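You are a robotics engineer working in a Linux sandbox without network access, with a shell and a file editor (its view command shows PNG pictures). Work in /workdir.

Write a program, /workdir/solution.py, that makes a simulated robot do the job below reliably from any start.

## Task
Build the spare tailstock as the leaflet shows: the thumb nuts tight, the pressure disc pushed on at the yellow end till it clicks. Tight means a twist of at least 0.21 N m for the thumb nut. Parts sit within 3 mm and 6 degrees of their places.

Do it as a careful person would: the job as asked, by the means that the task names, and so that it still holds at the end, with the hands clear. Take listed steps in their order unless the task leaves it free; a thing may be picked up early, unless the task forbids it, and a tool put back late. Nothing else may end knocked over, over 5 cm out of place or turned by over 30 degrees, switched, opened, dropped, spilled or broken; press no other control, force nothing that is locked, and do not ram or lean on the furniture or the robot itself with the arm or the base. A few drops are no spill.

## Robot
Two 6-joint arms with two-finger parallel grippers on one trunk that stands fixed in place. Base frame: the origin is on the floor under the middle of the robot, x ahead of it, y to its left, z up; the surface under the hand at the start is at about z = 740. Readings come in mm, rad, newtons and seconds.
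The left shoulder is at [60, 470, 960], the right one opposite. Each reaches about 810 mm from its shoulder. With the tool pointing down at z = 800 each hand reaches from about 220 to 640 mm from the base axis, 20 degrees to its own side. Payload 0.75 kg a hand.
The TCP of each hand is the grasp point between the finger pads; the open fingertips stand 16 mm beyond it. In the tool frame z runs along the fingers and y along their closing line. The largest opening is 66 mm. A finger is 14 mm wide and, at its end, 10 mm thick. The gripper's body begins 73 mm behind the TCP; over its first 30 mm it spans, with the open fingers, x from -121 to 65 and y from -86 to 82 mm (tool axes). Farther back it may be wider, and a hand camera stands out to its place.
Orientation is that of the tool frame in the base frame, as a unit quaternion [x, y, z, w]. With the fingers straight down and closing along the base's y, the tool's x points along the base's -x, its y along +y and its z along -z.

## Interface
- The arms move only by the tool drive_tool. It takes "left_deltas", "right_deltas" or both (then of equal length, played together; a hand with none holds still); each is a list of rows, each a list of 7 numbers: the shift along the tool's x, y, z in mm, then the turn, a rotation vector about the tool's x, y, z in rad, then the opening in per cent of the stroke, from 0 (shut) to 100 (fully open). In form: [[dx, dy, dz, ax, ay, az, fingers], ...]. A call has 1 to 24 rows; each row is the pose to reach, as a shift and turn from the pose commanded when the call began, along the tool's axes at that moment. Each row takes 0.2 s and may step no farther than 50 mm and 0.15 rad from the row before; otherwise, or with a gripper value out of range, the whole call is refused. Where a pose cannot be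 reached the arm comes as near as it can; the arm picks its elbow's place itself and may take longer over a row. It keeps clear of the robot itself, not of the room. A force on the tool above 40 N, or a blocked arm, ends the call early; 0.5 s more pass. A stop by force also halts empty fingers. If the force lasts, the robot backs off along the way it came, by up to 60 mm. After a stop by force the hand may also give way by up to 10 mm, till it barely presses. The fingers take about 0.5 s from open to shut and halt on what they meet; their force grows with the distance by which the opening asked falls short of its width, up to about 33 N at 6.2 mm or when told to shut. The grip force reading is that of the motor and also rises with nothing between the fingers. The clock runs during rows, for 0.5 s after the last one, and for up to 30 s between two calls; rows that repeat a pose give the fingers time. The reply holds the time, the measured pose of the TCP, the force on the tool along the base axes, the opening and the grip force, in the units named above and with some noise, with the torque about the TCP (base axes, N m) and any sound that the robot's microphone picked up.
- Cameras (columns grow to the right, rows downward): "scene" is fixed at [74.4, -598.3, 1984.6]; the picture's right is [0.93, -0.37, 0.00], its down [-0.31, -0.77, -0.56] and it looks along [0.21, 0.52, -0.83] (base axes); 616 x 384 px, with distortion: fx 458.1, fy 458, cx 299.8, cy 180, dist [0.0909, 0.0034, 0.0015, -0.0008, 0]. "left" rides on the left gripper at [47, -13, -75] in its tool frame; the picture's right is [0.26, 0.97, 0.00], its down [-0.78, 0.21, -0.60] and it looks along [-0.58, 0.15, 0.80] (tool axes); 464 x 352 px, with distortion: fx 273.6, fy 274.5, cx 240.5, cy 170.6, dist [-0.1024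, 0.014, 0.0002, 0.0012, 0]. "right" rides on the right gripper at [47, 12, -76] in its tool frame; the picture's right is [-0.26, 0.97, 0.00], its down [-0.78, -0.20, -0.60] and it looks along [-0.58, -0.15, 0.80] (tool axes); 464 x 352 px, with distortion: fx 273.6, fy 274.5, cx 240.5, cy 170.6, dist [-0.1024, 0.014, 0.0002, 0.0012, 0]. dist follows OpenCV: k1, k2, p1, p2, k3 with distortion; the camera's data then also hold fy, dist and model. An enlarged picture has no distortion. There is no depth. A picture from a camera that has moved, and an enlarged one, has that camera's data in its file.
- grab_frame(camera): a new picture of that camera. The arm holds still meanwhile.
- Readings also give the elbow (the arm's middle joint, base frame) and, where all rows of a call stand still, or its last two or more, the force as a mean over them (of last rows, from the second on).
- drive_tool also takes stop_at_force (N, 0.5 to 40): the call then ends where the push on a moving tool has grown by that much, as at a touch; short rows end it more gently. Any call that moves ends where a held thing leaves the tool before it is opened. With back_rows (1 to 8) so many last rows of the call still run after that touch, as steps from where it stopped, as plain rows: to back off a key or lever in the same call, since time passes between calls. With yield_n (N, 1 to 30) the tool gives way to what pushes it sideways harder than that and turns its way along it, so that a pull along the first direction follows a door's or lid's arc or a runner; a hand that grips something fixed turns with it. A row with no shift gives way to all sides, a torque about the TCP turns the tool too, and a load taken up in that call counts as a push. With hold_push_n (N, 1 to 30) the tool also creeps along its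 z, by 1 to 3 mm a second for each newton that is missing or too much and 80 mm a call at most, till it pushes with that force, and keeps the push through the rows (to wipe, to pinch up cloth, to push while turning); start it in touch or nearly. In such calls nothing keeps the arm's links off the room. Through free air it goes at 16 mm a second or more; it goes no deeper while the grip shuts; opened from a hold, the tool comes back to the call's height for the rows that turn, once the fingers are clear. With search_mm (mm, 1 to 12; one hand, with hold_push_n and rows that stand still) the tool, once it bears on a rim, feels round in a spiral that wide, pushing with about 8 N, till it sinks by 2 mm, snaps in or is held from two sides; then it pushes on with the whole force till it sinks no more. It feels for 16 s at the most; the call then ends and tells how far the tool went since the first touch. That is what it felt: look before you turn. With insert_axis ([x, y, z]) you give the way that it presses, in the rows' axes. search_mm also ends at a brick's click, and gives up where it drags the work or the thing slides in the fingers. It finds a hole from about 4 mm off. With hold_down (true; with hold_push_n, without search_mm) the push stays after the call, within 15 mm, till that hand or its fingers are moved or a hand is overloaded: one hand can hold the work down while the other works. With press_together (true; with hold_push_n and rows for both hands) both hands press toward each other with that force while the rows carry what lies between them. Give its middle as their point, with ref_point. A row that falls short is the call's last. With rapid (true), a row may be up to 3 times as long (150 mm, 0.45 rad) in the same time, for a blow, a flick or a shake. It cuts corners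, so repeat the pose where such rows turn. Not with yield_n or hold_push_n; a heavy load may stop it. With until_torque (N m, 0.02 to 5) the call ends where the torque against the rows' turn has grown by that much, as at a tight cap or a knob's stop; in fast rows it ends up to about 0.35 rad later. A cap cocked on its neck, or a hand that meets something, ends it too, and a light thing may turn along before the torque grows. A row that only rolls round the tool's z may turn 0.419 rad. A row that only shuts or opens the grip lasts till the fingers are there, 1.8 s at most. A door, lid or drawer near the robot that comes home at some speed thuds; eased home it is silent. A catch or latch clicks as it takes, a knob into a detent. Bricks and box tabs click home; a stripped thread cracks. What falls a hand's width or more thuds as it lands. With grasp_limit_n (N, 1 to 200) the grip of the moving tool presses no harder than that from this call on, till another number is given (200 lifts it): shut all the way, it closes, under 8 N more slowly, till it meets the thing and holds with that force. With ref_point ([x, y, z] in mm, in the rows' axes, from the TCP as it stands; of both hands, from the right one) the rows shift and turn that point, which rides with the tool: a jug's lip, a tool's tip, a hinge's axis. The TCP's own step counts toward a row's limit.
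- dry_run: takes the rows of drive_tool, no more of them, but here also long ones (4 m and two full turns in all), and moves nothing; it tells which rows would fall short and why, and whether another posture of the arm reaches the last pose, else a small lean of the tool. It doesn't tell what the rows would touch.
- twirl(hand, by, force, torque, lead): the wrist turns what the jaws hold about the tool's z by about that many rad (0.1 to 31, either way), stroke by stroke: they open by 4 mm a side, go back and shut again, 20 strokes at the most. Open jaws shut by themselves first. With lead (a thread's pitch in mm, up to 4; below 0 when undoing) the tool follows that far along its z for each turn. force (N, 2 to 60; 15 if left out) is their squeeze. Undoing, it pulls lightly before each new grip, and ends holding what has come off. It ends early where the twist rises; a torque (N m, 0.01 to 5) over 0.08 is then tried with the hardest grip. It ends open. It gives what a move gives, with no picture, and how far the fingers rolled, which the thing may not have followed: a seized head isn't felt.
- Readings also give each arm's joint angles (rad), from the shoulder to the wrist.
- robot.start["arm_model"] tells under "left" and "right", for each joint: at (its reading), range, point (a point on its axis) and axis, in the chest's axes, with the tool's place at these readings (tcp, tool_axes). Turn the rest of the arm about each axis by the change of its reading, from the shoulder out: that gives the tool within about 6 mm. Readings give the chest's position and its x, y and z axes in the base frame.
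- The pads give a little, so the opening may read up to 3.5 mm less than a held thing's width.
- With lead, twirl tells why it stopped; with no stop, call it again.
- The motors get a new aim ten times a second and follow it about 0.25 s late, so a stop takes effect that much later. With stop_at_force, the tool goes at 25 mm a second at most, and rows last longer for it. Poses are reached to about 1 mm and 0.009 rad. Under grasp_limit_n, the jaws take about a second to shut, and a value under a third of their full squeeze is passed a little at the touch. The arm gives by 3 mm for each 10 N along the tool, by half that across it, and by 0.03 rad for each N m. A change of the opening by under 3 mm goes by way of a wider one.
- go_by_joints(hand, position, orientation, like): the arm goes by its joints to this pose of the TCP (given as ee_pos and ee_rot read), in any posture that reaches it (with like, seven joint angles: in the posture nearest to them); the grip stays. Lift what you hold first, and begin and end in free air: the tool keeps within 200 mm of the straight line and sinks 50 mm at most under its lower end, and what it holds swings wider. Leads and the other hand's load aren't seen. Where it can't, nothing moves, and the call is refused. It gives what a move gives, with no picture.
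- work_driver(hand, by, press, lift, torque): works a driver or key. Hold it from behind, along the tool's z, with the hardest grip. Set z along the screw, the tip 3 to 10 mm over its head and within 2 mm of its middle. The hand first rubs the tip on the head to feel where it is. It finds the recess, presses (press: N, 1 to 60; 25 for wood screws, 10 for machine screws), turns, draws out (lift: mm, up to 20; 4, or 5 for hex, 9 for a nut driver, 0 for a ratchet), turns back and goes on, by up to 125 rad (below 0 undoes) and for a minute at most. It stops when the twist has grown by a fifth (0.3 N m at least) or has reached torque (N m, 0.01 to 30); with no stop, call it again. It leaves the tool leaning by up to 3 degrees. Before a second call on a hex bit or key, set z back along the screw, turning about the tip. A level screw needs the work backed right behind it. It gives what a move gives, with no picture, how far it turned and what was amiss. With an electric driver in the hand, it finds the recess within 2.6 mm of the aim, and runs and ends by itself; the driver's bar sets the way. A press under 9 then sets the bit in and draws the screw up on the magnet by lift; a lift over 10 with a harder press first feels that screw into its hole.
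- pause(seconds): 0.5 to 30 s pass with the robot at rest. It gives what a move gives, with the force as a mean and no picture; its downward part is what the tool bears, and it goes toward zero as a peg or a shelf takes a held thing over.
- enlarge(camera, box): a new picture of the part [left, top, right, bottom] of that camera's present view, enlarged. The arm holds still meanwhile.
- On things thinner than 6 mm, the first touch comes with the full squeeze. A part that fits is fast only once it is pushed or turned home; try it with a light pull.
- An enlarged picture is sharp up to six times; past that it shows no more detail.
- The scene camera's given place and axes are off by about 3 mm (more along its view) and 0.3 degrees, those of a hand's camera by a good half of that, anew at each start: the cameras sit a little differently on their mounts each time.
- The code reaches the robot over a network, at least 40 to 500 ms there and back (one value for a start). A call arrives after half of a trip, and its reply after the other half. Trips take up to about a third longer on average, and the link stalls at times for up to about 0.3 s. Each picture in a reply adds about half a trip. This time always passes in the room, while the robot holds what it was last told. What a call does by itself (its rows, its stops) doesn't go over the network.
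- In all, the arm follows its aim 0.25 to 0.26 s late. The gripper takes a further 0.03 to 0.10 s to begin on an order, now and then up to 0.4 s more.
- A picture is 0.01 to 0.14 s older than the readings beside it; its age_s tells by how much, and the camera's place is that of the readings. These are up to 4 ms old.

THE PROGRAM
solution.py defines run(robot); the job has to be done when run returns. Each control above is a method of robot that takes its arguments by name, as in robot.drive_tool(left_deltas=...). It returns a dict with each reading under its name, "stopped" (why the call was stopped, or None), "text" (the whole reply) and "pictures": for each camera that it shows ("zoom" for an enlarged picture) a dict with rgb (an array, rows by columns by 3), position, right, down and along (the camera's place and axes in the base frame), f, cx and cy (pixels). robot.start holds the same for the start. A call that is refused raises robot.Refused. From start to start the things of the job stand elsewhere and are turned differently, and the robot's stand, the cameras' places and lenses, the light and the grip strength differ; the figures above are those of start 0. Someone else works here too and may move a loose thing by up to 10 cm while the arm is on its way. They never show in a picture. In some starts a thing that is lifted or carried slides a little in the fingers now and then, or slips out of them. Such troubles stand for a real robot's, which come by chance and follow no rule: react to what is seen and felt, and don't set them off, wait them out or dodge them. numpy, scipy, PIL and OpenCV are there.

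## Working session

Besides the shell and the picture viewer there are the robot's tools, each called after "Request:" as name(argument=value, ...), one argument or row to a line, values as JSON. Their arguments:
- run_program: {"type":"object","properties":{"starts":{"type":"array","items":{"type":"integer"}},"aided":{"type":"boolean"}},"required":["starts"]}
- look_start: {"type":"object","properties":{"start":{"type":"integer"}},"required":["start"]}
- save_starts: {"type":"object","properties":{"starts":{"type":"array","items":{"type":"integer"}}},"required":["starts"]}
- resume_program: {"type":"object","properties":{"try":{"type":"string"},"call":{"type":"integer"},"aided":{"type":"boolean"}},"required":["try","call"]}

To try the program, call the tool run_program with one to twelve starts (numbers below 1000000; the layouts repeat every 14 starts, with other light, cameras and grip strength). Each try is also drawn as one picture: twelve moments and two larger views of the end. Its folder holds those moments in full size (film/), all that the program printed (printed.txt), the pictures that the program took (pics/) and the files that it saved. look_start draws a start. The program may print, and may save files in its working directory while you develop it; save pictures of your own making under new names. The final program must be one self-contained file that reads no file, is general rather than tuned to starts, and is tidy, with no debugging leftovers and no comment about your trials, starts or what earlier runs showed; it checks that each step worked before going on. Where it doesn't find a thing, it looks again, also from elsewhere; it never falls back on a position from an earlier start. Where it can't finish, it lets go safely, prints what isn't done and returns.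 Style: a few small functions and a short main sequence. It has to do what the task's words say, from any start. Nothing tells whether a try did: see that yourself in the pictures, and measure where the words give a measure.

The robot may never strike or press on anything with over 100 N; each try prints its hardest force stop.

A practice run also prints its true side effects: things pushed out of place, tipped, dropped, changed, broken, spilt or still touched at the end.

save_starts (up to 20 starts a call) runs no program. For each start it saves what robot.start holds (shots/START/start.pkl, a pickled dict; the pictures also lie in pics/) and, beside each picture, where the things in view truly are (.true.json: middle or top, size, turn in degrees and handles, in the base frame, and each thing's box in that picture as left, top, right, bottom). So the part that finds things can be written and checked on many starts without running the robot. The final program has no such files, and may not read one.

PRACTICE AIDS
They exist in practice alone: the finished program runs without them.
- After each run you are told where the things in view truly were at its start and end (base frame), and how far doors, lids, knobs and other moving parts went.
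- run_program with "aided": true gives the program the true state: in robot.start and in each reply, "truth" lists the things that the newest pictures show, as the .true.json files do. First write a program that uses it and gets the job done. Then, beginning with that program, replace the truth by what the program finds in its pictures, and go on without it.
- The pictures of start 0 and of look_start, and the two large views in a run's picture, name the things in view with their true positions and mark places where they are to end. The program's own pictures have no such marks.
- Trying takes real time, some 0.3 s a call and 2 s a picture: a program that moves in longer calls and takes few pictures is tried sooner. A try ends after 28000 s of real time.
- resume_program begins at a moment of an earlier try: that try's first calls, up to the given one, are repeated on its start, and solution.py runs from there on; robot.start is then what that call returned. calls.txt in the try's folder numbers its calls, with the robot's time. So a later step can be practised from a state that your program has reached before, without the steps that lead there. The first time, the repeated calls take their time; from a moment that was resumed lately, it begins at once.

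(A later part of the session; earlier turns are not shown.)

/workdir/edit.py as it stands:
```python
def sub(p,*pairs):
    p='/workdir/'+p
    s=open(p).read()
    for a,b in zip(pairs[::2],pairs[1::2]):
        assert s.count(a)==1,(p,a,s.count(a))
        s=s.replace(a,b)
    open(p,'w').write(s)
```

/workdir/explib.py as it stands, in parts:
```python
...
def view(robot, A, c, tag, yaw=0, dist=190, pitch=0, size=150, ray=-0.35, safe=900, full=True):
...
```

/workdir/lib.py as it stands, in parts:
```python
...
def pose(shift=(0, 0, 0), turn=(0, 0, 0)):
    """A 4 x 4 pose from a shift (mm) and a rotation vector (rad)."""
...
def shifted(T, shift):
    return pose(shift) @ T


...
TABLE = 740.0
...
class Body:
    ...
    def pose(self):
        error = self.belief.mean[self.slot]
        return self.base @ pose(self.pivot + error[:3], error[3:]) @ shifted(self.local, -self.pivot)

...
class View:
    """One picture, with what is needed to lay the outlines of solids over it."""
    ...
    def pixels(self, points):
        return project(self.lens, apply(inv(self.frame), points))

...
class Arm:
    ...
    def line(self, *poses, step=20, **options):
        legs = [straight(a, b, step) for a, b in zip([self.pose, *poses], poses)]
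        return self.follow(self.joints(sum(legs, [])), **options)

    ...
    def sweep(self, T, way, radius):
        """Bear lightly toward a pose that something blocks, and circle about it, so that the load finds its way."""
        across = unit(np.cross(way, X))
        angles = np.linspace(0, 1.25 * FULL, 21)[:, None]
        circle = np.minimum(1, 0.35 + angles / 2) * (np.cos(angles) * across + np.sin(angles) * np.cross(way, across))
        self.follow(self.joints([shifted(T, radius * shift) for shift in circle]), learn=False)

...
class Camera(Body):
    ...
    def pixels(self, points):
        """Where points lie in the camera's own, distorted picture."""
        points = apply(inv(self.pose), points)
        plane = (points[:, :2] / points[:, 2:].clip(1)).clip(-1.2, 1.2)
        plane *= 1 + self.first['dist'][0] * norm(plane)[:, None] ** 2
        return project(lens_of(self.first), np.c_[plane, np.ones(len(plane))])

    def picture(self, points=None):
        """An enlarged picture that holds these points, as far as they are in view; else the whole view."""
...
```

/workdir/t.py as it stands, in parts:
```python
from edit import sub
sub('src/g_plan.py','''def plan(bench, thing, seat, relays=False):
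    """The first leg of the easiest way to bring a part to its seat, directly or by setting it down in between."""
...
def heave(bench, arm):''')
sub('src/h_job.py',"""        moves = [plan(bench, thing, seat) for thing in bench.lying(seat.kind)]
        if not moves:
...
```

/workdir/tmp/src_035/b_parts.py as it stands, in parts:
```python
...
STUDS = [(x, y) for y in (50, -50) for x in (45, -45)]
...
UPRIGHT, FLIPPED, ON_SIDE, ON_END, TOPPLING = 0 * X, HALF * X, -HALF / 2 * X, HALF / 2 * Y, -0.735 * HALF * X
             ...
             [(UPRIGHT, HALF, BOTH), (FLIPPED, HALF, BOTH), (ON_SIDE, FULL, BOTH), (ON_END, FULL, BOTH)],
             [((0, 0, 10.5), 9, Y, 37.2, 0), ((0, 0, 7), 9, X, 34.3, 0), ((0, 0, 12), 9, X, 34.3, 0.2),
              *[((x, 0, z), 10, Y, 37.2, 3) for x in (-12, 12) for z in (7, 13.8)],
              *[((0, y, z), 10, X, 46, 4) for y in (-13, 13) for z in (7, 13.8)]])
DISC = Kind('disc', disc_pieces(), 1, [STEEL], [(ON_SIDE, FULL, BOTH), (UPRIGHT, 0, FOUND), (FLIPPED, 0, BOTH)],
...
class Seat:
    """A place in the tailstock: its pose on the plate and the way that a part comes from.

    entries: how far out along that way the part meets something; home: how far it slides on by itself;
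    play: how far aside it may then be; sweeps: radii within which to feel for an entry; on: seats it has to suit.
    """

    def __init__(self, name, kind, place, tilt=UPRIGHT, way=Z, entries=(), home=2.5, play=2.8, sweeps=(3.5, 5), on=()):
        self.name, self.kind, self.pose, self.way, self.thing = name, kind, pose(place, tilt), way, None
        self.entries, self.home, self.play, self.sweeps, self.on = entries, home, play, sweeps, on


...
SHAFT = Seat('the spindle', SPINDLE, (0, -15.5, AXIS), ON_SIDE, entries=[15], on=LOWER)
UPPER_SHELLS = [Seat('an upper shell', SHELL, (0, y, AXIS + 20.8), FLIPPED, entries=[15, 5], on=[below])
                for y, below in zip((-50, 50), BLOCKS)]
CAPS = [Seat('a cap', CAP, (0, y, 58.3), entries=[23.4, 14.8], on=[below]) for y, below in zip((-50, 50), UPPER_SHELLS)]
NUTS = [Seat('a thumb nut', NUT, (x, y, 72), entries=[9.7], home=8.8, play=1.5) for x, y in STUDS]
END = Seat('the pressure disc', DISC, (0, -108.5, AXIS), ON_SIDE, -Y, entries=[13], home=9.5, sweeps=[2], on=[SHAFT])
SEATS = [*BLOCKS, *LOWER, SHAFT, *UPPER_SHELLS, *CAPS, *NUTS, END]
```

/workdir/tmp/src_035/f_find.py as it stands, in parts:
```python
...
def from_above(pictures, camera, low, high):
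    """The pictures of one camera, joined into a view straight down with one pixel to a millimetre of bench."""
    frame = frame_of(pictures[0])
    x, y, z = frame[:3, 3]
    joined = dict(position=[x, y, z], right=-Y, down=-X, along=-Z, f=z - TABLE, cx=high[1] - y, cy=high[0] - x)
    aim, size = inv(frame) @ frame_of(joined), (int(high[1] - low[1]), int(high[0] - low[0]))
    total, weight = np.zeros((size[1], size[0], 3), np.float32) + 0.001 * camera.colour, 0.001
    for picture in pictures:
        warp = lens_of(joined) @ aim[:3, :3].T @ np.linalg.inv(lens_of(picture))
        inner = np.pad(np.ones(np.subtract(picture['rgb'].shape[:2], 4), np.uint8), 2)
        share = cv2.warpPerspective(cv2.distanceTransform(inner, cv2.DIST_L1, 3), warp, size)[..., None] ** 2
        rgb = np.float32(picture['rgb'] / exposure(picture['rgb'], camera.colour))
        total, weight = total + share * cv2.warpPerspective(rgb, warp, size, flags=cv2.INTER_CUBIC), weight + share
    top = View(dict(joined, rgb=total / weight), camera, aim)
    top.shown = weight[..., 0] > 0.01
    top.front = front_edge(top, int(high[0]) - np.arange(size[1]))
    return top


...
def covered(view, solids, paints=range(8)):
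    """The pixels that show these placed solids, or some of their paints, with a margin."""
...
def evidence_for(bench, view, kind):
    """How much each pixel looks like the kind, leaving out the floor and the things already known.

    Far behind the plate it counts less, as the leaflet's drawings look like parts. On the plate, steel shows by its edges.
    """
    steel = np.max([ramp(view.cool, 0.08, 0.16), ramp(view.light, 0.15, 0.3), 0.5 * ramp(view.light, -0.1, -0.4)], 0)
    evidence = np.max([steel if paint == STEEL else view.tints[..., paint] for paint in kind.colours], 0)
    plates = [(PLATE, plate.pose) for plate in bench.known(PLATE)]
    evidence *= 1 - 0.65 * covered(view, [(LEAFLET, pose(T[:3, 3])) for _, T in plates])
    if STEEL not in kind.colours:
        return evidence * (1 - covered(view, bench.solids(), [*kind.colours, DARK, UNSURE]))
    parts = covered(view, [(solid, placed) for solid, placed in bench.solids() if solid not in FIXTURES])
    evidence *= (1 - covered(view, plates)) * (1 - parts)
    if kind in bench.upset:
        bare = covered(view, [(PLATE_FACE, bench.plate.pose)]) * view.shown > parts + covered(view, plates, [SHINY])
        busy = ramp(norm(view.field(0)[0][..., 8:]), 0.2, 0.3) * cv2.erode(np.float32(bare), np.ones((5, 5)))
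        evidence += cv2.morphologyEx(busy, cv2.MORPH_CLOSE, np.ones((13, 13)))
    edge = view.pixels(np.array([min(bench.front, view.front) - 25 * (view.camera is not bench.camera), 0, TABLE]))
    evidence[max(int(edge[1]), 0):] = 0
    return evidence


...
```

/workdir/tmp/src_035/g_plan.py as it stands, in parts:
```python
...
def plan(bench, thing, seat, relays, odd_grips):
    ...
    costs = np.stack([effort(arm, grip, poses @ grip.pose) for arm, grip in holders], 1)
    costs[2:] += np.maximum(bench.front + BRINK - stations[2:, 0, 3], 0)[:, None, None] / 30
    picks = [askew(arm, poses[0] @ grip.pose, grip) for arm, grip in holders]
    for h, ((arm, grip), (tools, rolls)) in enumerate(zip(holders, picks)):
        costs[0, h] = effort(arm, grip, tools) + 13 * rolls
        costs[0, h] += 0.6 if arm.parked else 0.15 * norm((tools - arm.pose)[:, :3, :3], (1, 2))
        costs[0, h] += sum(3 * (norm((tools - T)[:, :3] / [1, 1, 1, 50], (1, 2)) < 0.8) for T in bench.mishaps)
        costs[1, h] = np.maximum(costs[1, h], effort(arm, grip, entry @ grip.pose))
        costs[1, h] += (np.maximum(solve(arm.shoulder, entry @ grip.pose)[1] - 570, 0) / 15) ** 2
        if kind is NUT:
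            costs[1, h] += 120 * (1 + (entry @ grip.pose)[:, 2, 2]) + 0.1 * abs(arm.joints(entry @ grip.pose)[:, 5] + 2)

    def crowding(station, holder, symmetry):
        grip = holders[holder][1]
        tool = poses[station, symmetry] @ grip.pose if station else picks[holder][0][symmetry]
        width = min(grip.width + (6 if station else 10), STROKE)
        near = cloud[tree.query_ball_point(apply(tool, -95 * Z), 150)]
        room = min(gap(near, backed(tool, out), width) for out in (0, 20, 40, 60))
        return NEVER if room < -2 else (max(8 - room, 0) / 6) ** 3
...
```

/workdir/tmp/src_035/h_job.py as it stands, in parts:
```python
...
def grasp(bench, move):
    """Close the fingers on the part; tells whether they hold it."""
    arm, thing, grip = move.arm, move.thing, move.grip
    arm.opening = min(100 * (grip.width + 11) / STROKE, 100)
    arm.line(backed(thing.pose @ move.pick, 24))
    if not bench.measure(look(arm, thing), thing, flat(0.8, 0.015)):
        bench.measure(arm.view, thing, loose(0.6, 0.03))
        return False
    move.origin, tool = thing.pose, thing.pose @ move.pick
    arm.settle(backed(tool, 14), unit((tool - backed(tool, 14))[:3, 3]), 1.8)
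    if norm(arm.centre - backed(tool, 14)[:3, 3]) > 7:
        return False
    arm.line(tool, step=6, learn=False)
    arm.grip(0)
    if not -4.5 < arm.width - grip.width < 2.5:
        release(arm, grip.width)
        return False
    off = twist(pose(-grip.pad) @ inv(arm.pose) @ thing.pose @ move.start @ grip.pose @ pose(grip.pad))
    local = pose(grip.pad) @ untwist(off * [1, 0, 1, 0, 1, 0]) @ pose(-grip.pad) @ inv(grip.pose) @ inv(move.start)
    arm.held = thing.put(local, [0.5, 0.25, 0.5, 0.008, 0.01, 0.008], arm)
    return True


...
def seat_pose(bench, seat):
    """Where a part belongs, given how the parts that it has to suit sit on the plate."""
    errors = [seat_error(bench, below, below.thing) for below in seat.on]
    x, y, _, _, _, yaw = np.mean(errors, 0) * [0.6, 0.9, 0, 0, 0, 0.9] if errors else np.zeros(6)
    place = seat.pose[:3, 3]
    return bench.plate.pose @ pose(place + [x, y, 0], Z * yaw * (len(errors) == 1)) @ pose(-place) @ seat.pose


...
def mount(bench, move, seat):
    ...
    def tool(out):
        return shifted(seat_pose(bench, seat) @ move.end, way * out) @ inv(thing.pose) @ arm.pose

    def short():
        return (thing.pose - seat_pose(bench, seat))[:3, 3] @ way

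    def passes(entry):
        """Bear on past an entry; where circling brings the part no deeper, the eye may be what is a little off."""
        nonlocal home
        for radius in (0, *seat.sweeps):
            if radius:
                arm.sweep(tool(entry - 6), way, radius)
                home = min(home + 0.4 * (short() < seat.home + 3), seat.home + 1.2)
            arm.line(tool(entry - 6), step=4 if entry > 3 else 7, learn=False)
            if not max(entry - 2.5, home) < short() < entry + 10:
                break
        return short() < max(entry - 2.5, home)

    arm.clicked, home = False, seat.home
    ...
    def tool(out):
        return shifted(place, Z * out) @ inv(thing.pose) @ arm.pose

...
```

```bash
cd /workdir && awk '/^\[660 /{f=1} f{print; n++} n>34{exit}' logs/034_start319.txt | cut -c1-220; grep -n "SEATED.*False\|SLIPPED" logs/034_start318.txt | cut -c1-200
```

```text
[660 1501s]     fit plate 0.82/158 moved [-0.23  0.37 -0.23] 0.1
[660 1501s]     fit nut* 0.68/91 moved [-0.47  0.14 -0.05] 0.5
[660 1501s]     fit nut* 0.68/88 moved [-0.33  0.13 -0.36] 1.3
[660 1501s]     fit nut* 0.69/89 moved [-0.16  0.04 -0.15] 2.0
[660 1501s]   mounted True [ 0.22 -0.1   7.09 -0.11 -0.52 -0.45] tool [-0.87  0.34 35.12] q6 2.57 w 26.3 F [-18.8, 18.6, -6.9] [-0.23, -0.34, -0.09]
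[663 1508s]     back tq -0.00
[664 1508s]     fit plate 0.85/179 moved [-0.07  0.63 -0.12] 0.1
[664 1508s]     fit nut 0.80/87 moved [ 0.09 -0.2  -0.06] 0.3
[665 1511s]       move l 1 by [-1.3  0.2 12.1] miss [ 1.2 -0.4 -1.7] dq [ -1 -12 -17   0  34  -8] mq [  2   9 -11  -1   3  -4] shift [ 2.4 -1.7 -2.9] F [6.7, -6.6, -1.4] R 572
[666 1512s]       move l 2 by [-1.2  0.3 -5.3] miss [ 2.6 -1.9  5. ] dq [ -1  -1  21   1 -20   1] mq [  2   2 -20  -2   8   3] shift [ 0.2 -0.5 -6.4] F [1.0, -1.5, 0.0] R 571
[667 1514s]       move l 3 by [-2.6  1.9 -5. ] miss [-0.6  1.4 -5.2] dq [-1 -1 19  1 -7 -3] mq [  2   2  13  -2 -11   3] shift [-0.1 -2.3 -1.9] F [9.6, -9.8, -1.8] R 571
[669 1519s]     roll -2.40->2.58 0.4 True nut z 7.0 tool [-1.18  1.02 -3.8 ] w 26.4 tq -0.01
[671 1524s]     back tq 0.02
[672 1524s]     fit plate 0.85/161 moved [-0.37  0.02 -0.26] 0.1
[672 1524s]     fit nut 0.34/92 moved [0.3  0.01 5.58] 0.2
[672 1524s]     fit nut 0.35/95 moved [0.4  0.39 6.61] 0.2
[672 1524s]     fit nut 0.31/106 moved [ 0.32  0.82 13.58] 0.2
[673 1527s]       move l 1 by [ 1.6 -3.  12.2] miss [-1.5 -0.2  0.5] dq [ -2  -1 -38   0  33  -2] mq [-2 -2  2 -1  3 -1] shift [ 0.7 -2.  -2.3] F [0.7, -1.4, -0.7] R 572
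[674 1528s]       move l 2 by [ 1.5  0.2 -7.5] miss [-1.8  1.6 -5.7] dq [  1   8   9   1 -21   0] mq [ 0  4 11 -1 -5  1] shift [ 2.  -3.1  2.2] F [16.5, -16.3, 0.3] R 571
[675 1530s]       move l 5 by [ 1.8 -1.6  5.7] miss [ 1.  -0.7  1.9] dq [  0  -3 -11   1   4   0] mq [  0   8 -22   1  17   1] shift [ 1.5 -2.5  1. ] F [-1.8, 2.1, -2.2] R 571
[677 1535s]     roll -2.40->2.59 0.4 True nut z 7.0 tool [ 0.75 -0.7   1.69] w 0.0 tq -0.05
[679 1540s]     back tq -0.02
[680 1540s]     fit plate 0.86/179 moved [-0.01 -0.3   0.07] 0.1
[680 1540s]     fit nut 0.32/86 moved [-0.37  0.36  2.52] 0.2
[680 1540s]     fit nut 0.30/89 moved [ 0.03 -0.1   7.88] 0.2
[680 1540s]     fit nut 0.26/46 moved [  0.65   0.55 -32.96] 0.1
[682 1544s]       move l 4 by [-6.8  0.8 44.5] miss [ 0.3 -0.8  4.9] dq [ -7 -59 -37  -1  96   0] mq [  1   1 -19  -4  16   1] shift [ 0.9 -2.2 -3.4] F [-8.3, 8.6, -3.3] R 576
[682 1544s]   SEATED tighten False [ 0.29 -0.26  6.98 -0.41 -0.6  -0.44] tool [-7.13  0.35 89.88] q6 -2.39 w 34.8 F [-8.3, 8.6, -3.3] [-0.2, -0.23, -0.02]
[683 1551s]       move l 20 by [-5.3  6.7  6.3] miss [-0.9  1.3 -2.5] dq [  11  -96  162  -27 -115 2095] mq [ 1 -4 15  0 -9 -1] shift [ 1.3 -2.7 -2.7] F [5.3, -7.3, -0.3] R 562
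[684 1551s]     fit nut 0.74/38 moved [ 0.41 -0.03 -0.06] 0.5
[685 1551s]     fit nut 0.65/250 moved [-0.54  0.02 -0.29] 0.7
[685 1551s]     fit nut 0.65/249 moved [-0.57  0.02 -0.34] 0.8
[685 1551s]     fit nut 0.65/248 moved [-0.51  0.05 -0.41] 0.8
[685 1551s]   confirm True nut  [545. 106. 754.] [545. 105. 754.] [ 0. -1. -0.] true []
[685 1551s]     fit plate 0.85/95 moved [-0.12  0.32  0.31] 0.0
567:[430 1005s] SLIPPED nut from [335.  49. 857.] at [336.  52. 911.] w 0.0 rows 4
```

```bash
cd /workdir && cat > tmp/ed.py <<'EOF'
from edit import sub
sub('src/h_job.py', '''    def short():
        return (thing.pose - seat_pose(bench, seat))[:3, 3] @ way

    def passes(entry):
        """Bear on past an entry; where circling brings the part no deeper, the eye may be what is a little off."""
        nonlocal home
        for radius in (0, *seat.sweeps):
            if radius:
                arm.sweep(tool(entry - 6), way, radius)
                home = min(home + 0.4 * (short() < seat.home + 3), seat.home + 1.2)
            arm.line(tool(entry - 6), step=4 if entry > 3 else 7, learn=False)
            if not max(entry - 2.5, home) < short() < entry + 10:
                break
        return short() < max(entry - 2.5, home)
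''', '''    def miss():
        return (thing.pose - seat_pose(bench, seat))[:3, 3]

    def short():
        return miss() @ way

    def passes(entry):
        """Bear on past an entry; where no try brings the part deeper, the eye may be what is a little off."""
        nonlocal home
        aside, step = np.zeros(3), 4 if entry > 3 else 7
        arm.line(tool(entry - 6), step=step, learn=False)
        for radius in seat.tries:
            if not max(entry - 2.5, home) < short() < entry + 10:
                break
            if radius:
                arm.sweep(tool(entry - 6), way, radius)
            else:
                aside -= (miss() - way * short()).clip(-2.5, 2.5) / 2
                arm.line(*(shifted(tool(entry + out), aside) for out in (6, 2.5)), step=4, learn=False)
            arm.line(shifted(tool(entry - 6), aside), step=step, learn=False)
            home = min(home + 0.4 * (short() < seat.home + 3), seat.home + 1.2, seat.entries[-1] - 0.7)
        return short() < max(entry - 2.5, home)
''', '''                    break
    return False


def set_down''', '''                    break
    seat.failed.append(arm)
    return False


def set_down''')
sub('src/b_parts.py', '''    play: how far aside it may then be; sweeps: radii within which to feel for an entry; on: seats it has to suit.
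    """

    def __init__(self, name, kind, place, tilt=UPRIGHT, way=Z, entries=(), home=2.5, play=2.8, sweeps=(3.5, 5), on=()):
        self.name, self.kind, self.pose, self.way, self.thing = name, kind, pose(place, tilt), way, None
        self.entries, self.home, self.play, self.sweeps, self.on = entries, home, play, sweeps, on
''', '''    play: how far aside it may then be; on: seats that it has to suit; tries: what to do while it is stopped at an
    entry, as the radius of a circle to feel round, or 0 to draw back and come again.
    """

    def __init__(self, name, kind, place, tilt=UPRIGHT, way=Z, entries=(), home=2.5, play=2.8, tries=(3.5, 5), on=()):
        self.name, self.kind, self.pose, self.way = name, kind, pose(place, tilt), way
        self.entries, self.home, self.play, self.tries, self.on = entries, home, play, tries, on
        self.thing, self.failed = None, []
''', '''FLIPPED, entries=[15, 5], on=[below])
                for y''', '''FLIPPED, entries=[15, 5], on=[below],
                     tries=(0, 0, 0, 0, 3)) for y''',
'''home=8.8, play=1.5) for x, y in STUDS]''', '''home=8.8, play=1.5, tries=(0, 0, 0, 2.5))
        for x, y in STUDS]''', 'sweeps=[2]', 'tries=[2]',
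'''((0, 0, 12), 9, X, 34.3, 0.2),
''', '''((0, 0, 12), 9, X, 34.3, 0.2),
              ((0, 0, 5.5), 10, X, 34.3, 0.3),
''')
sub('src/g_plan.py', '''- 570, 0) / 15) ** 2
''', '''- 570, 0) / 15) ** 2
        costs[1, h] += 3 * seat.failed.count(arm)
''')
EOF
PYTHONPATH=/workdir python3 tmp/ed.py; ./mk.sh; export OMP_NUM_THREADS=1 OPENBLAS_NUM_THREADS=1; python3 t37.py 035_start320 NUT 856 522 524 861
```

```text
035_start320 856 81 ideas 13.4s found []
    0.60 share 0.46/55 score 0.28 False [ 226. -108.  752.] [-0.   -0.95  0.32]
    0.57 share 0.42/52 score 0.30 False [236. -21. 752.] [-0.   -0.95  0.32]
    0.57 share 0.42/32 score 0.30 False [ 228. -113.  754.] [ 0. -1.  0.]
    0.54 share 0.41/65 score 0.26 False [233. -23. 752.] [-0.   -0.95  0.32]
035_start320 522 68 ideas 12.2s found []
    0.74 share 0.51/20 score 0.47 False [232. -89. 754.] [0. 0. 1.]
    0.73 share 0.48/30 score 0.49 False [225. -78. 754.] [ 0. -1. -0.]
    0.70 share 0.47/28 score 0.45 False [229. -76. 754.] [-0. -1. -0.]
    0.65 share 0.50/28 score 0.50 True [225. -76. 753.] [-0.97 -0.15  0.19]
035_start320 524 78 ideas 12.6s found []
    0.86 share 0.58/28 score 0.58 False [230. -76. 754.] [ 0. -1. -0.]
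    0.86 share 0.58/23 score 0.57 False [230. -80. 754.] [ 0. -1. -0.]
    0.77 share 0.47/25 score 0.60 False [232. -75. 754.] [-0. -1.  0.]
    0.77 share 0.47/25 score 0.60 False [232. -76. 754.] [-0. -1.  0.]
035_start320 861 82 ideas 12.3s found []
    0.77 share 0.65/26 score 0.25 False [228. -20. 752.] [ 0.   -0.95  0.32]
    0.76 share 0.61/27 score 0.30 False [229. -13. 752.] [-0.   -0.95  0.32]
    0.62 share 0.56/19 score 0.31 True [229.  -9. 753.] [ 0.59 -0.77  0.23]
    0.61 share 0.44/26 score 0.33 False [232.  -8. 754.] [-0. -1.  0.]
```

View /workdir/tmp/a.png

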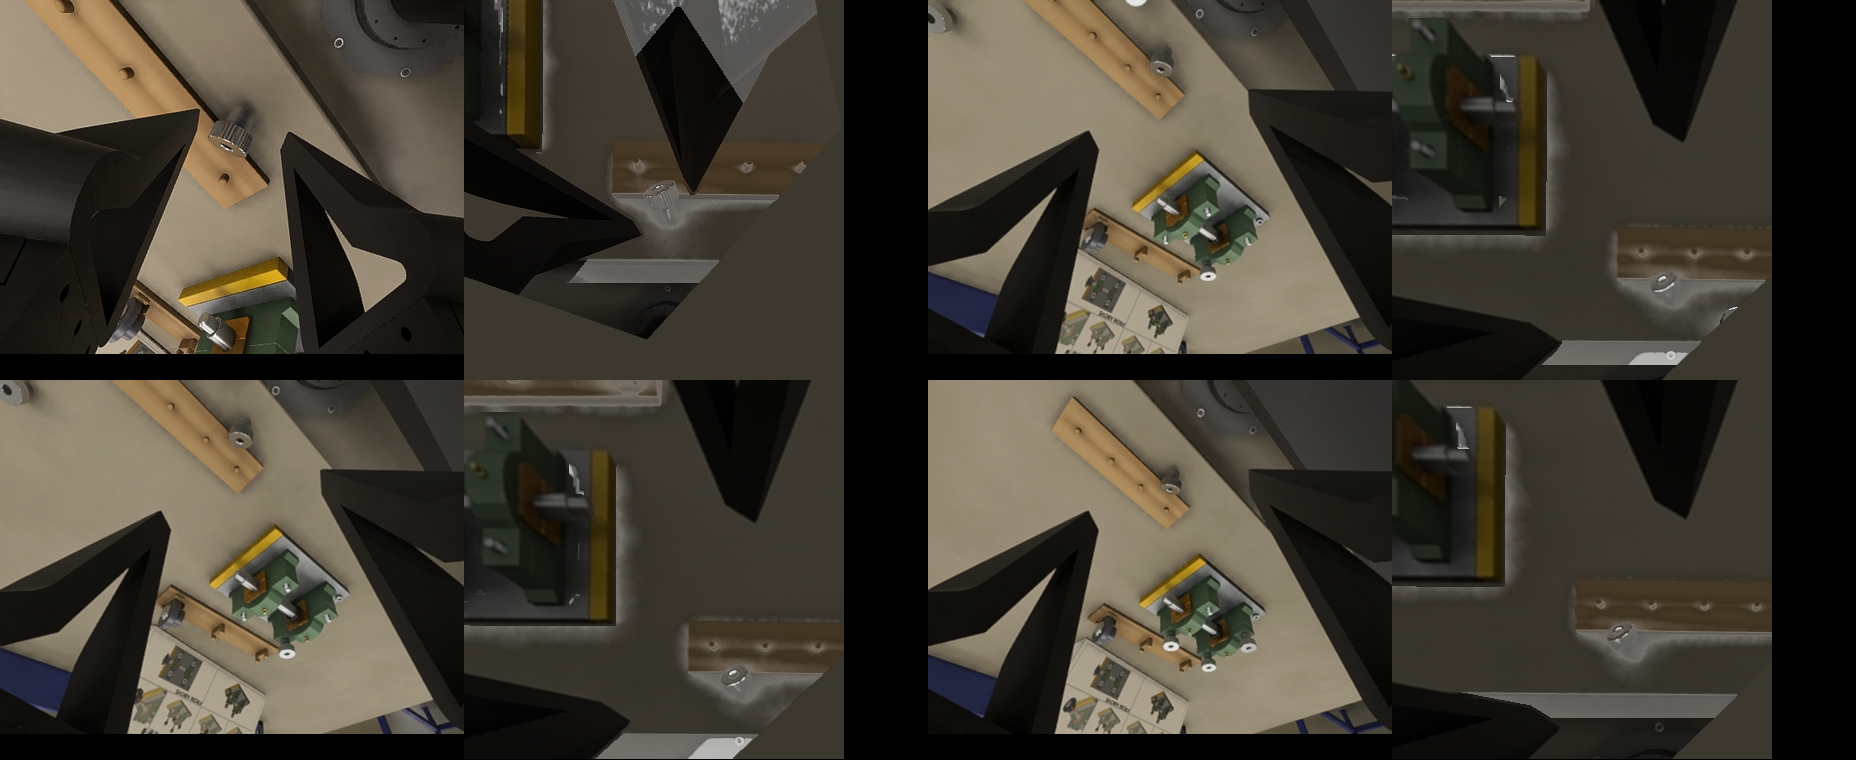

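```bash
cd /workdir && sed -n 110,165p src/a_geom.py; cat src/c_sight.py
```

```text
    @cached_property
    def cloud(self):
        """Points all over the surface, crowded toward the edges."""
        triangles = np.vstack([points[ConvexHull(points).simplices] for points, _ in self.pieces])
        sides = triangles - np.roll(triangles, 1, 1)
        counts = norm(np.cross(sides[:, 0], sides[:, 1])) / 40 + norm(sides).max(1) / 20
        triangles = np.repeat(triangles, np.int32(counts + RANDOM.random(len(counts))), 0)
        return np.vstack([self.vertices, np.einsum('ni,nij->nj', RANDOM.dirichlet([0.4] * 3, len(triangles)), triangles)])

    @cached_property
    def corners(self):
        return self.vertices[ConvexHull(self.vertices).vertices]

    @cached_property
    def samples(self):
        return np.vstack([self.corners, RANDOM.permutation(self.cloud)[:80]])

    def bottom(self, T):
        return (self.vertices @ T[2, :3]).min() + T[2, 3]

    def cast(self, eye, rays):
        """Distance, face normal and paint where unit rays from the eye first meet the solid."""
        depth, normal, paint = np.full(len(rays), 1e6), np.zeros((len(rays), 3)), np.full(len(rays), -1)
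        near = np.flatnonzero(norm(np.cross(rays, self.centre - eye)) < self.radius)
        if len(near):
            slope = self.planes[:, :3] @ rays[near].T.astype(np.float32) + np.float32(1e-12)
            t = -(self.planes[:, :3] @ eye + self.planes[:, 3]).astype(np.float32)[:, None] / slope
            entries = np.where(slope < 0, t, np.float32(-1e9))
            entry = np.maximum.reduceat(entries, self.starts)
            leave = np.minimum.reduceat(np.where(slope < 0, np.float32(1e9), t), self.starts)
            entry[(entry > leave) | (entry < 0)] = 1e6
            piece = entry.argmin(0)
            depth[near] = entry.min(0)
            normal[near] = self.planes[np.where(self.owner[:, None] == piece, entries, -2e9).argmax(0), :3]
            paint[near] = self.paints[piece]
        return depth, normal, np.where(depth < 1e6, paint, -1)

    def outline(self, eye, step):
        """Points along the creases and contours that face the eye, as (edge's ends, share of the way)."""
        a, b = self.vertices[self.edges[:, 0]], self.vertices[self.edges[:, 1]]
        front = np.einsum('ijk,ik->ij', self.normals, eye - a) > 0
        shown = np.flatnonzero((front[:, 0] != front[:, 1]) | (self.sharp & front.any(1)))
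        ends = np.cumsum(norm(np.cross(b[shown] - a[shown], unit(a[shown] - eye))))
        along = np.arange(step / 2, ends[-1], step)
        which = np.searchsorted(ends, along)
        lengths = np.diff(ends, prepend=0)[which]
        return self.edges[shown[which]], (1 - (ends[which] - along) / lengths)[:, None]

    def clearance(self, points):
        """Roughly how far each point lies outside the solid."""
        heights = self.planes[:, :3] @ points.T.astype(np.float32) + self.planes[:, 3:]
        return np.maximum.reduceat(heights, self.starts).min(0)


# ------------------------------------------------------------------ what is known, and how well

class Belief:
    """The errors of all joint readings, camera mounts and poses of things, kept by one Kalman filter."""

    def __init__(self, slots=30):
        self.mean, self.cov = np.zeros(6 * slots), np.zeros((6 * slots, 6 * slots))
        self.free = [slice(6 * i, 6 * i + 6) for i in range(slots)]

    def renew(self, slot, spread, keep=0.0):
        """Forget the six errors in this slot, all but the given share."""
        self.mean[slot] *= keep
        self.cov[slot] *= keep
        self.cov[:, slot] *= keep
        self.cov[slot, slot] += np.diag(np.square(spread)) * (1 - keep ** 2)


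def loose(shift, turn):
    return np.repeat([shift, turn], 3)


def flat(shift, turn, height=0.1):
    return np.array([shift, shift, height, 0.001, 0.001, turn])


class Body:
    """A thing or a camera that stands in the room or rides on a parent, at a pose that is not known exactly."""

    def __init__(self, belief, kind=None):
        self.belief, self.kind, self.slot = belief, kind, belief.free.pop()
        self.local, self.parent, self.odd = None, None, False

    def put(self, local, spread, parent=None):
        self.local, self.parent, self.odd = local, parent, False
        self.pivot = apply(local, self.kind.centre) if self.kind else local[:3, 3]
        self.belief.renew(self.slot, spread)
        return self

    def loosen(self, spread):
        """Allow for a small unseen move."""
        self.belief.cov[self.slot, self.slot] += np.diag(np.square(spread))

    @property
    def base(self):
        return self.parent.pose if self.parent else np.eye(4)

    @property
    def pose(self):
        error = self.belief.mean[self.slot]
        return self.base @ pose(self.pivot + error[:3], error[3:]) @ shifted(self.local, -self.pivot)

    @property
    def centre(self):
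        return apply(self.pose, self.kind.centre)

    def motion(self, about):
        """How each error of the belief shifts and turns this body at the given point."""
        out = self.parent.motion(about) if self.parent else np.zeros((6, len(self.belief.mean)))
        base = self.base
        axes = base[:3, :3]
        out[:3, self.slot] = np.c_[axes, np.cross(axes.T, about - apply(base, self.pivot)).T]
        out[3:, self.slot] = np.c_[0 * axes, axes]
        return out


# ------------------------------------------------------------------ pictures

TRUST = np.array([1, 1, 0.7, 1, 1, 1, 0.3, 0, 1])
TINTED = np.eye(9, 4)


def frame_of(picture):
    u, _, v = np.linalg.svd(np.c_[picture['right'], picture['down'], picture['along']])
    T = pose(picture['position'])
    T[:3, :3] = u @ v
    return T


def lens_of(picture):
    return np.array([[picture['f'], 0, picture['cx'] - 0.5],
                     [0, picture.get('fy', picture['f']), picture['cy'] - 0.5], [0, 0, 1]])


def project(lens, points):
    pixels = points @ lens.T
    return pixels[..., :2] / np.maximum(pixels[..., 2:], 1e-3)


def on_level(frame, lens, pixels, height):
    """Where the rays of these pixels meet a level plane."""
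    rays = np.c_[pixels, np.ones(len(pixels))] @ (frame[:3, :3] @ np.linalg.inv(lens)).T
    return frame[:3, 3] + rays * (height - frame[2, 3]) / np.minimum(rays[:, 2:], -1e-3)


def hues(colours):
    return np.log(colours[..., ::2].clip(1) / colours[..., 1:2].clip(1))


def bench_colour(picture):
    """The commonest hue where this camera looks at the bench, at a standard brightness."""
    rgb = cv2.blur(np.float32(picture['rgb']), (5, 5))
    rows, columns = np.nonzero(rgb.mean(2) > 60)
    spots = on_level(frame_of(picture), lens_of(picture), np.c_[columns, rows], TABLE)
    colours = rgb[rows, columns][(abs(spots[:, :2] - [450, 0]) < [200, 600]).all(1)]
    alike = (norm(hues(colours) - hue) < 0.03 for hue in hues(colours[::len(colours) // 60 + 1]))
    colour = np.median(colours[max(alike, key=np.sum)], 0)
    return colour * 140 / colour[1]


def exposure(rgb, colour):
    """How much brighter than the given colour the bench is in this picture."""
    rgb = cv2.blur(np.float32(rgb), (5, 5))[::4, ::4]
    bench = rgb[(norm(hues(rgb) - hues(colour)) < 0.035) & (rgb[..., 1] > 0.5 * colour[1])]
    return np.percentile(bench[:, 1], 65) / colour[1] if len(bench) > 200 else 1


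def ramp(values, low, high):
    return np.clip((values - low) / (high - low), 0, 1)


class View:
    """One picture, with what is needed to lay the outlines of solids over it."""

    def __init__(self, picture, camera, aim=np.eye(4)):
        self.camera, self.aim, self.lens = camera, aim, lens_of(picture)
        self.rgb = np.float32(picture['rgb'] / exposure(picture['rgb'], camera.colour))
        self.size = np.array(self.rgb.shape[1::-1])
        self.image = cv2.GaussianBlur(np.sqrt(self.rgb.clip(0) / 255), (0, 0), 0.6)
        shade = np.log((255 * self.image ** 2 + 10) / np.float32(camera.colour + 10))
        red, green, blue = cv2.split(shade)
        gold = (ramp(green - blue + 0.12 * ramp(green, 0.17, 0.27), 0.26, 0.38)
                * ramp(red - green + 0.2 * ramp(green, 0.15, 0.3), 0.02, 0.08))
        self.tints = cv2.merge([ramp(green - red, 0.07, 0.19) * ramp(green - blue, -0.35, -0.15), gold,
                                ramp(red - green, 0.06, 0.13) * (1 - gold), ramp(green, 0, -1.3)])
        self.cool, self.light, self.fields = (blue - red) * (1 - self.tints[..., GREEN]), green, []

    @property
    def frame(self):
        return self.camera.pose @ self.aim

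    def pixels(self, points):
        return project(self.lens, apply(inv(self.frame), points))

    def field(self, level):
        """Gradients of the tints and the run of all edges, blurred by 2 ** level pixels."""
        if not self.fields:
            across, down = (cv2.Sobel(self.image, -1, *order) / 8 for order in ((1, 0), (0, 1)))
            run = np.dstack([(across ** 2 - down ** 2).sum(2), 2 * (across * down).sum(2)])
            run *= 0.4 / (norm(run)[..., None] + 0.025 ** 2)
            slopes = [cv2.Sobel(self.tints, -1, *order) / 8 for order in ((1, 0), (0, 1))]
            self.fields = [cv2.GaussianBlur(np.dstack([*slopes, run]), (0, 0), 0.8)]
            self.fields.append(cv2.GaussianBlur(self.fields[0], (0, 0), 1.6) * 2)
        while len(self.fields) <= level:
            self.fields.append(cv2.GaussianBlur(self.fields[-1], (0, 0), 3)[::2, ::2] * 2)
        return self.fields[level], 2 ** max(level - 1, 0)

    def edges(self, solid, placed, others, about, step=4):
        """The visible edges of a placed solid: their pixels, normals, paints and flow under a small motion."""
        frame = self.frame
        T = inv(frame) @ placed
        eye = inv(T)[:3, 3]
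        ends, share = solid.outline(eye, step * max(norm(eye - solid.centre), 80) / self.lens[0, 0])
        a, b = apply(T, solid.vertices[ends[:, 0]]), apply(T, solid.vertices[ends[:, 1]])
        points = a + (b - a) * share
        pixel = project(self.lens, points)
        inside = (points[:, 2] > 10) & (pixel > 3).all(1) & (pixel < self.size - 4).all(1)
        points, pixel, side = points[inside], pixel[inside], unit(np.cross(points, b - a)[inside])
        rays = unit(np.vstack([points + 0.08 * side, points - 0.08 * side])) @ frame[:3, :3].T
        depth, normal, paint = first_hits(frame[:3, 3], rays, [(solid, placed), *others])
        depth, normal, paint = depth.reshape(2, -1) - norm(points), normal.reshape(2, -1, 3), paint.reshape(2, -1)
        differ = (abs(depth[0] - depth[1]) > 2) | (np.sum(normal[0] * normal[1], 1) < 0.88) | (paint[0] != paint[1])
        weight = TRUST[paint].min(0)
        shown = differ & (depth.max(0) > -0.6) & (abs(depth.min(0)) < 4) & (weight > 0)
        points, pixel = points[shown], pixel[shown]
        slope = (self.lens[:2] - pixel[:, :, None] * Z) / points[:, 2, None, None] @ frame[:3, :3].T
        lever = apply(frame, points) - about
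        return SimpleNamespace(pixel=pixel, normal=unit(side[shown, :2]), paint=paint.T[shown], weight=weight[shown],
                               flow=np.dstack([slope, np.cross(lever[:, None], slope)]),
                               scale=self.lens[0, 0] / points[:, 2])

    def peaks(self, edges, reach):
        """Along each edge's normal: where the picture has edges, and how well their colours suit."""
        steps = np.arange(-reach - 2, reach + 2.1, 0.5)
        spots = np.float32(edges.pixel[:, None] + steps[:, None] * edges.normal[:, None])
        along = np.float32(edges.normal[:, None, ::-1] * [1.2, -1.2])
        image = sum(cv2.remap(self.image, spots + k * along, None, cv2.INTER_CUBIC, None, cv2.BORDER_REPLICATE)
                    for k in (-1, 0, 1)) / 3
        slope = norm(image[:, 4:-2] - image[:, 2:-4])
        before, here, after = slope[:, :-2], slope[:, 1:-1], slope[:, 2:]
        peak = (here > before) & (here >= after)
        place = steps[4:-4] + peak * 0.25 * (after - before) / np.maximum(2 * here - after - before, 1e-6)
        tints = cv2.remap(self.tints, spots, None, cv2.INTER_LINEAR, None, cv2.BORDER_REPLICATE)
        ahead, behind = TINTED[edges.paint[:, 0]][:, None], TINTED[edges.paint[:, 1]][:, None]
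        change = np.sum((tints[:, 8:] - tints[:, :-8]) * (ahead - behind), 2)
        same = np.sum(np.minimum(tints[:, 8:], tints[:, :-8]) * ahead, 2)
        plain = 1 - np.minimum(tints[:, 8:], tints[:, :-8])[..., :3].max(2)
        suits = np.where((ahead != behind).any(2), ramp(change, 0, 0.3), np.where(ahead.any(2), ramp(same, 0, 0.5), plain))
        return place, peak * suits * here ** 2 / (here ** 2 + 0.03 ** 2)

    def search(self, edges, spread, draws=400):
        """The small motion within this spread that lays the edges best over the picture, and its merit."""
        some = slice(None, None, len(edges.pixel) // 120 + 1)
        pixel, normal, paint, weight = edges.pixel[some], edges.normal[some], edges.paint[some], edges.weight[some]
        change = TINTED[paint[:, 0]] - TINTED[paint[:, 1]]
        run = np.c_[normal[:, 0] ** 2 - normal[:, 1] ** 2, 2 * normal.prod(1)] * np.where(change.any(1), 0.3, 1)[:, None]
        wish = np.float32(np.c_[change * normal[:, :1], change * normal[:, 1:], run] * (weight / weight.sum())[:, None])
        root = np.linalg.cholesky(spread)
        flow = edges.flow[some].reshape(-1, 6) @ root
        _, sweep, turn = np.linalg.svd(flow / len(pixel) ** 0.5, full_matrices=False)
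        root, flow = root @ turn.T, np.float32(flow @ turn.T)
        top = int(np.clip(np.log2(sweep[0] / 3), 0, 3))
        tries = RANDOM.normal(size=(draws, 6)) * 1.2
        for level in (top, *range(top, -1, -1), 0):
            field, shrink = self.field(level)
            spots = np.int32((np.float32(tries) @ flow.T + np.float32(pixel.ravel())) / shrink + 0.5)
            index = spots[:, 1::2].clip(0, len(field) - 1) * field.shape[1] + spots[:, ::2].clip(0, field.shape[1] - 1)
            merit = 2.5 * field.reshape(-1, 10).take(index, 0).reshape(len(tries), -1) @ wish.ravel()
            order = np.argsort(np.sum(tries ** 2, 1) / 100 - merit)
            best = tries[order[:draws // 16]]
            stir = RANDOM.normal(size=(7 * len(best), 6)) * np.minimum(0.5, 0.6 * 2 ** level / (sweep + 1e-6))
            tries = np.vstack([best, np.repeat(best, 7, 0) + stir])
        return root @ best[0], merit[order[0]]


def first_hits(eye, rays, solids):
    depth, normal, paint = np.full(len(rays), 1e6), np.zeros((len(rays), 3)), np.full(len(rays), NOTHING)
    for solid, T in solids:
        near, facing, colour = solid.cast(apply(inv(T), eye), rays @ T[:3, :3])
        nearer = near < depth
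        depth[nearer], normal[nearer], paint[nearer] = near[nearer], facing[nearer] @ T[:3, :3].T, colour[nearer]
    return depth, normal, paint


def nearest_edges(place, strength, shift, blur):
    pull = strength * np.exp(-0.5 * ((place - shift[:, None]) / blur) ** 2)
    total = pull.sum(1)
    return (pull * place).sum(1) / (total + 1e-9), total / (total + 0.15)


def fit(view, body, others, enough=0.45, search=True):
    """Lay a body over the picture and, if enough of its edges agree, learn from it.

    Gives the share of the edges that agree, how many were in sight, and the pose found.
    """
    belief = body.belief
    before, about = belief.mean.copy(), body.centre
    link = body.motion(about) - view.camera.motion(about)
    ray = about - view.frame[:3, 3]
    bias = np.hypot(0.15, 0.6 * norm(ray) / view.lens[0, 0]) / body.kind.radius
    size_error = np.r_[ray * bias, 0, 0, 0]
    spread = link @ belief.cov @ link.T + np.diag(loose(0.12, bias) ** 2) + np.outer(size_error, size_error)
    gain = belief.cov @ link.T
    for blurs in [None] * search + [(2.5, 2, 1.5, 1.2), (1.2, 1, 0.8, 0.8)]:
        edges = view.edges(body.kind, body.pose, others, about)
        if edges.weight.sum() < 8:
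            belief.mean = before
            return SimpleNamespace(share=0, seen=0, pose=body.pose)
        moved, step = link @ (belief.mean - before), np.zeros(6)
        if blurs is None:
            if np.einsum('nij,jk,nik', edges.flow, spread, edges.flow) / len(edges.flow) > 2 ** 2:
                step = view.search(edges, spread, 800)[0]
        else:
            rows = np.einsum('ni,nij->nj', edges.normal, edges.flow)
            peaks = view.peaks(edges, int(3 * blurs[0] + 1))
            for blur in blurs:
                shift, agree = nearest_edges(*peaks, rows @ step, blur)
                weight = agree * edges.weight
                weight *= min(0.5, 30 / (weight.sum() + 1e-9)) / (0.4 ** 2 + (0.2 * edges.scale) ** 2)
                told = (rows.T * weight) @ rows
                step = np.linalg.solve(np.eye(6) + spread @ told, spread @ rows.T @ (weight * shift) - moved)
        belief.mean = before + gain @ np.linalg.solve(spread, moved + step)
    result = SimpleNamespace(share=np.average(agree, weights=edges.weight), seen=edges.weight.sum(), pose=body.pose)
    if result.share >= enough:
        belief.cov -= gain @ told @ np.linalg.solve(np.eye(6) + spread @ told, gain.T)
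        belief.cov = (belief.cov + belief.cov.T) / 2
    else:
        belief.mean = before
    return result
```

```bash
cd /workdir && cat > tmp/ed.py <<'EOF'
from edit import sub
sub('src/f_find.py', '''        inner = np.pad(np.ones(np.subtract(picture['rgb'].shape[:2], 4), np.uint8), 2)
''', '''        inner = np.pad(np.ones(np.subtract(picture['rgb'].shape[:2], 4), np.uint8), 2)
        if camera.parent:
            inner[covered(View(picture, camera), [(camera.parent.kind, camera.parent.pose)]) > 0] = 0
''', '''    edge = view.pixels(np.array([min(bench.front, view.front) - 25 * (view.camera is not bench.camera), 0, TABLE]))
    evidence[max(int(edge[1]), 0):] = 0
''', '''    edge = int(view.pixels(np.array([min(bench.front, view.front), 0, TABLE]))[1])
    evidence[max(edge, 0):] *= 0.3 if view.camera.parent else 0
    evidence[max(edge + 25, 0):] = 0
''')
EOF
PYTHONPATH=/workdir python3 tmp/ed.py; ./mk.sh; export OMP_NUM_THREADS=1 OPENBLAS_NUM_THREADS=1; python3 t37.py 035_start320 NUT 856 522 524 861; cat t42.py | head -40
```

```text
035_start320 856 31 ideas 11.6s found []
    0.69 share 0.59/59 score 0.20 False [287. -81. 752.] [-0.   -0.95  0.32]
    0.68 share 0.57/59 score 0.22 False [295. -90. 754.] [-0. -1. -0.]
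    0.66 share 0.54/54 score 0.24 False [294. -98. 752.] [ 0.   -0.95  0.32]
    0.66 share 0.54/58 score 0.22 False [295. -71. 752.] [ 0.   -0.95  0.32]
035_start320 522 2 ideas 10.6s found []
    0.36 share 0.31/22 score 0.30 True [390. 199. 830.] [-0.01  0.43  0.9 ]
    0.33 share 0.28/23 score 0.30 True [389. 196. 835.] [-0.13  0.25  0.96]
035_start320 524 2 ideas 10.3s found []
    0.27 share 0.22/21 score 0.30 True [391. 197. 827.] [-0.02  0.23  0.97]
    0.19 share 0.14/24 score 0.30 True [394. 193. 834.] [0.04 0.24 0.97]
035_start320 861 4 ideas 12.2s found []
    0.72 share 0.67/22 score 0.30 True [388.  98. 836.] [-0.04  0.11  0.99]
    0.70 share 0.60/25 score 0.20 False [295. -70. 754.] [ 0. -1.  0.]
    0.60 share 0.55/26 score 0.30 True [393. 101. 831.] [-0.1  -0.11  0.99]
    0.56 share 0.46/32 score 0.20 False [ 288. -118.  752.] [-0.   -0.95  0.32]
import sys
from devlib import *
import solution as S
S.print=lambda *a:None
def state(run,n):
    fs=sorted(glob.glob(f'runs/{run}/s0*.state'),key=lambda f:abs(int(f[-10:-6])-n)); return load(fs[0])
R=sys.argv[1]
for a in sys.argv[2:]:
    run,n=a.split(':'); b=state(R+'_start'+run,int(n)); S.DEV.bench=b
    seat=next(s for s in S.SEATS if not s.thing)
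    print(run,n,seat.name,[(t.centre.round(),t.pose[2,:3].round(2),S.over_plate(b,t)) for t in b.lying(seat.kind)])
    t0=time.time(); m=S.best_move(b,seat)
    T=m.thing.pose@m.pick
    print('   move %.1fs cost %.1f'%(time.time()-t0,m.cost),m.legs,m.arm.side,m.thing.centre.round(),'grip',apply(m.grip.pose,m.grip.pad).round(),m.grip.width,'z',T[:3,2],None if m.relay is None else (m.relay[:3,3].round(),m.relay[2,:3]))
    t0=time.time(); p=S.best_push(b,m.thing)
    print('   push %.1fs'%(time.time()-t0),p and (round(p[0],1),p[1].side,p[2][:3,3].round(),(p[3]-p[2])[:3,3].round(),p[2][:3,2]))
```

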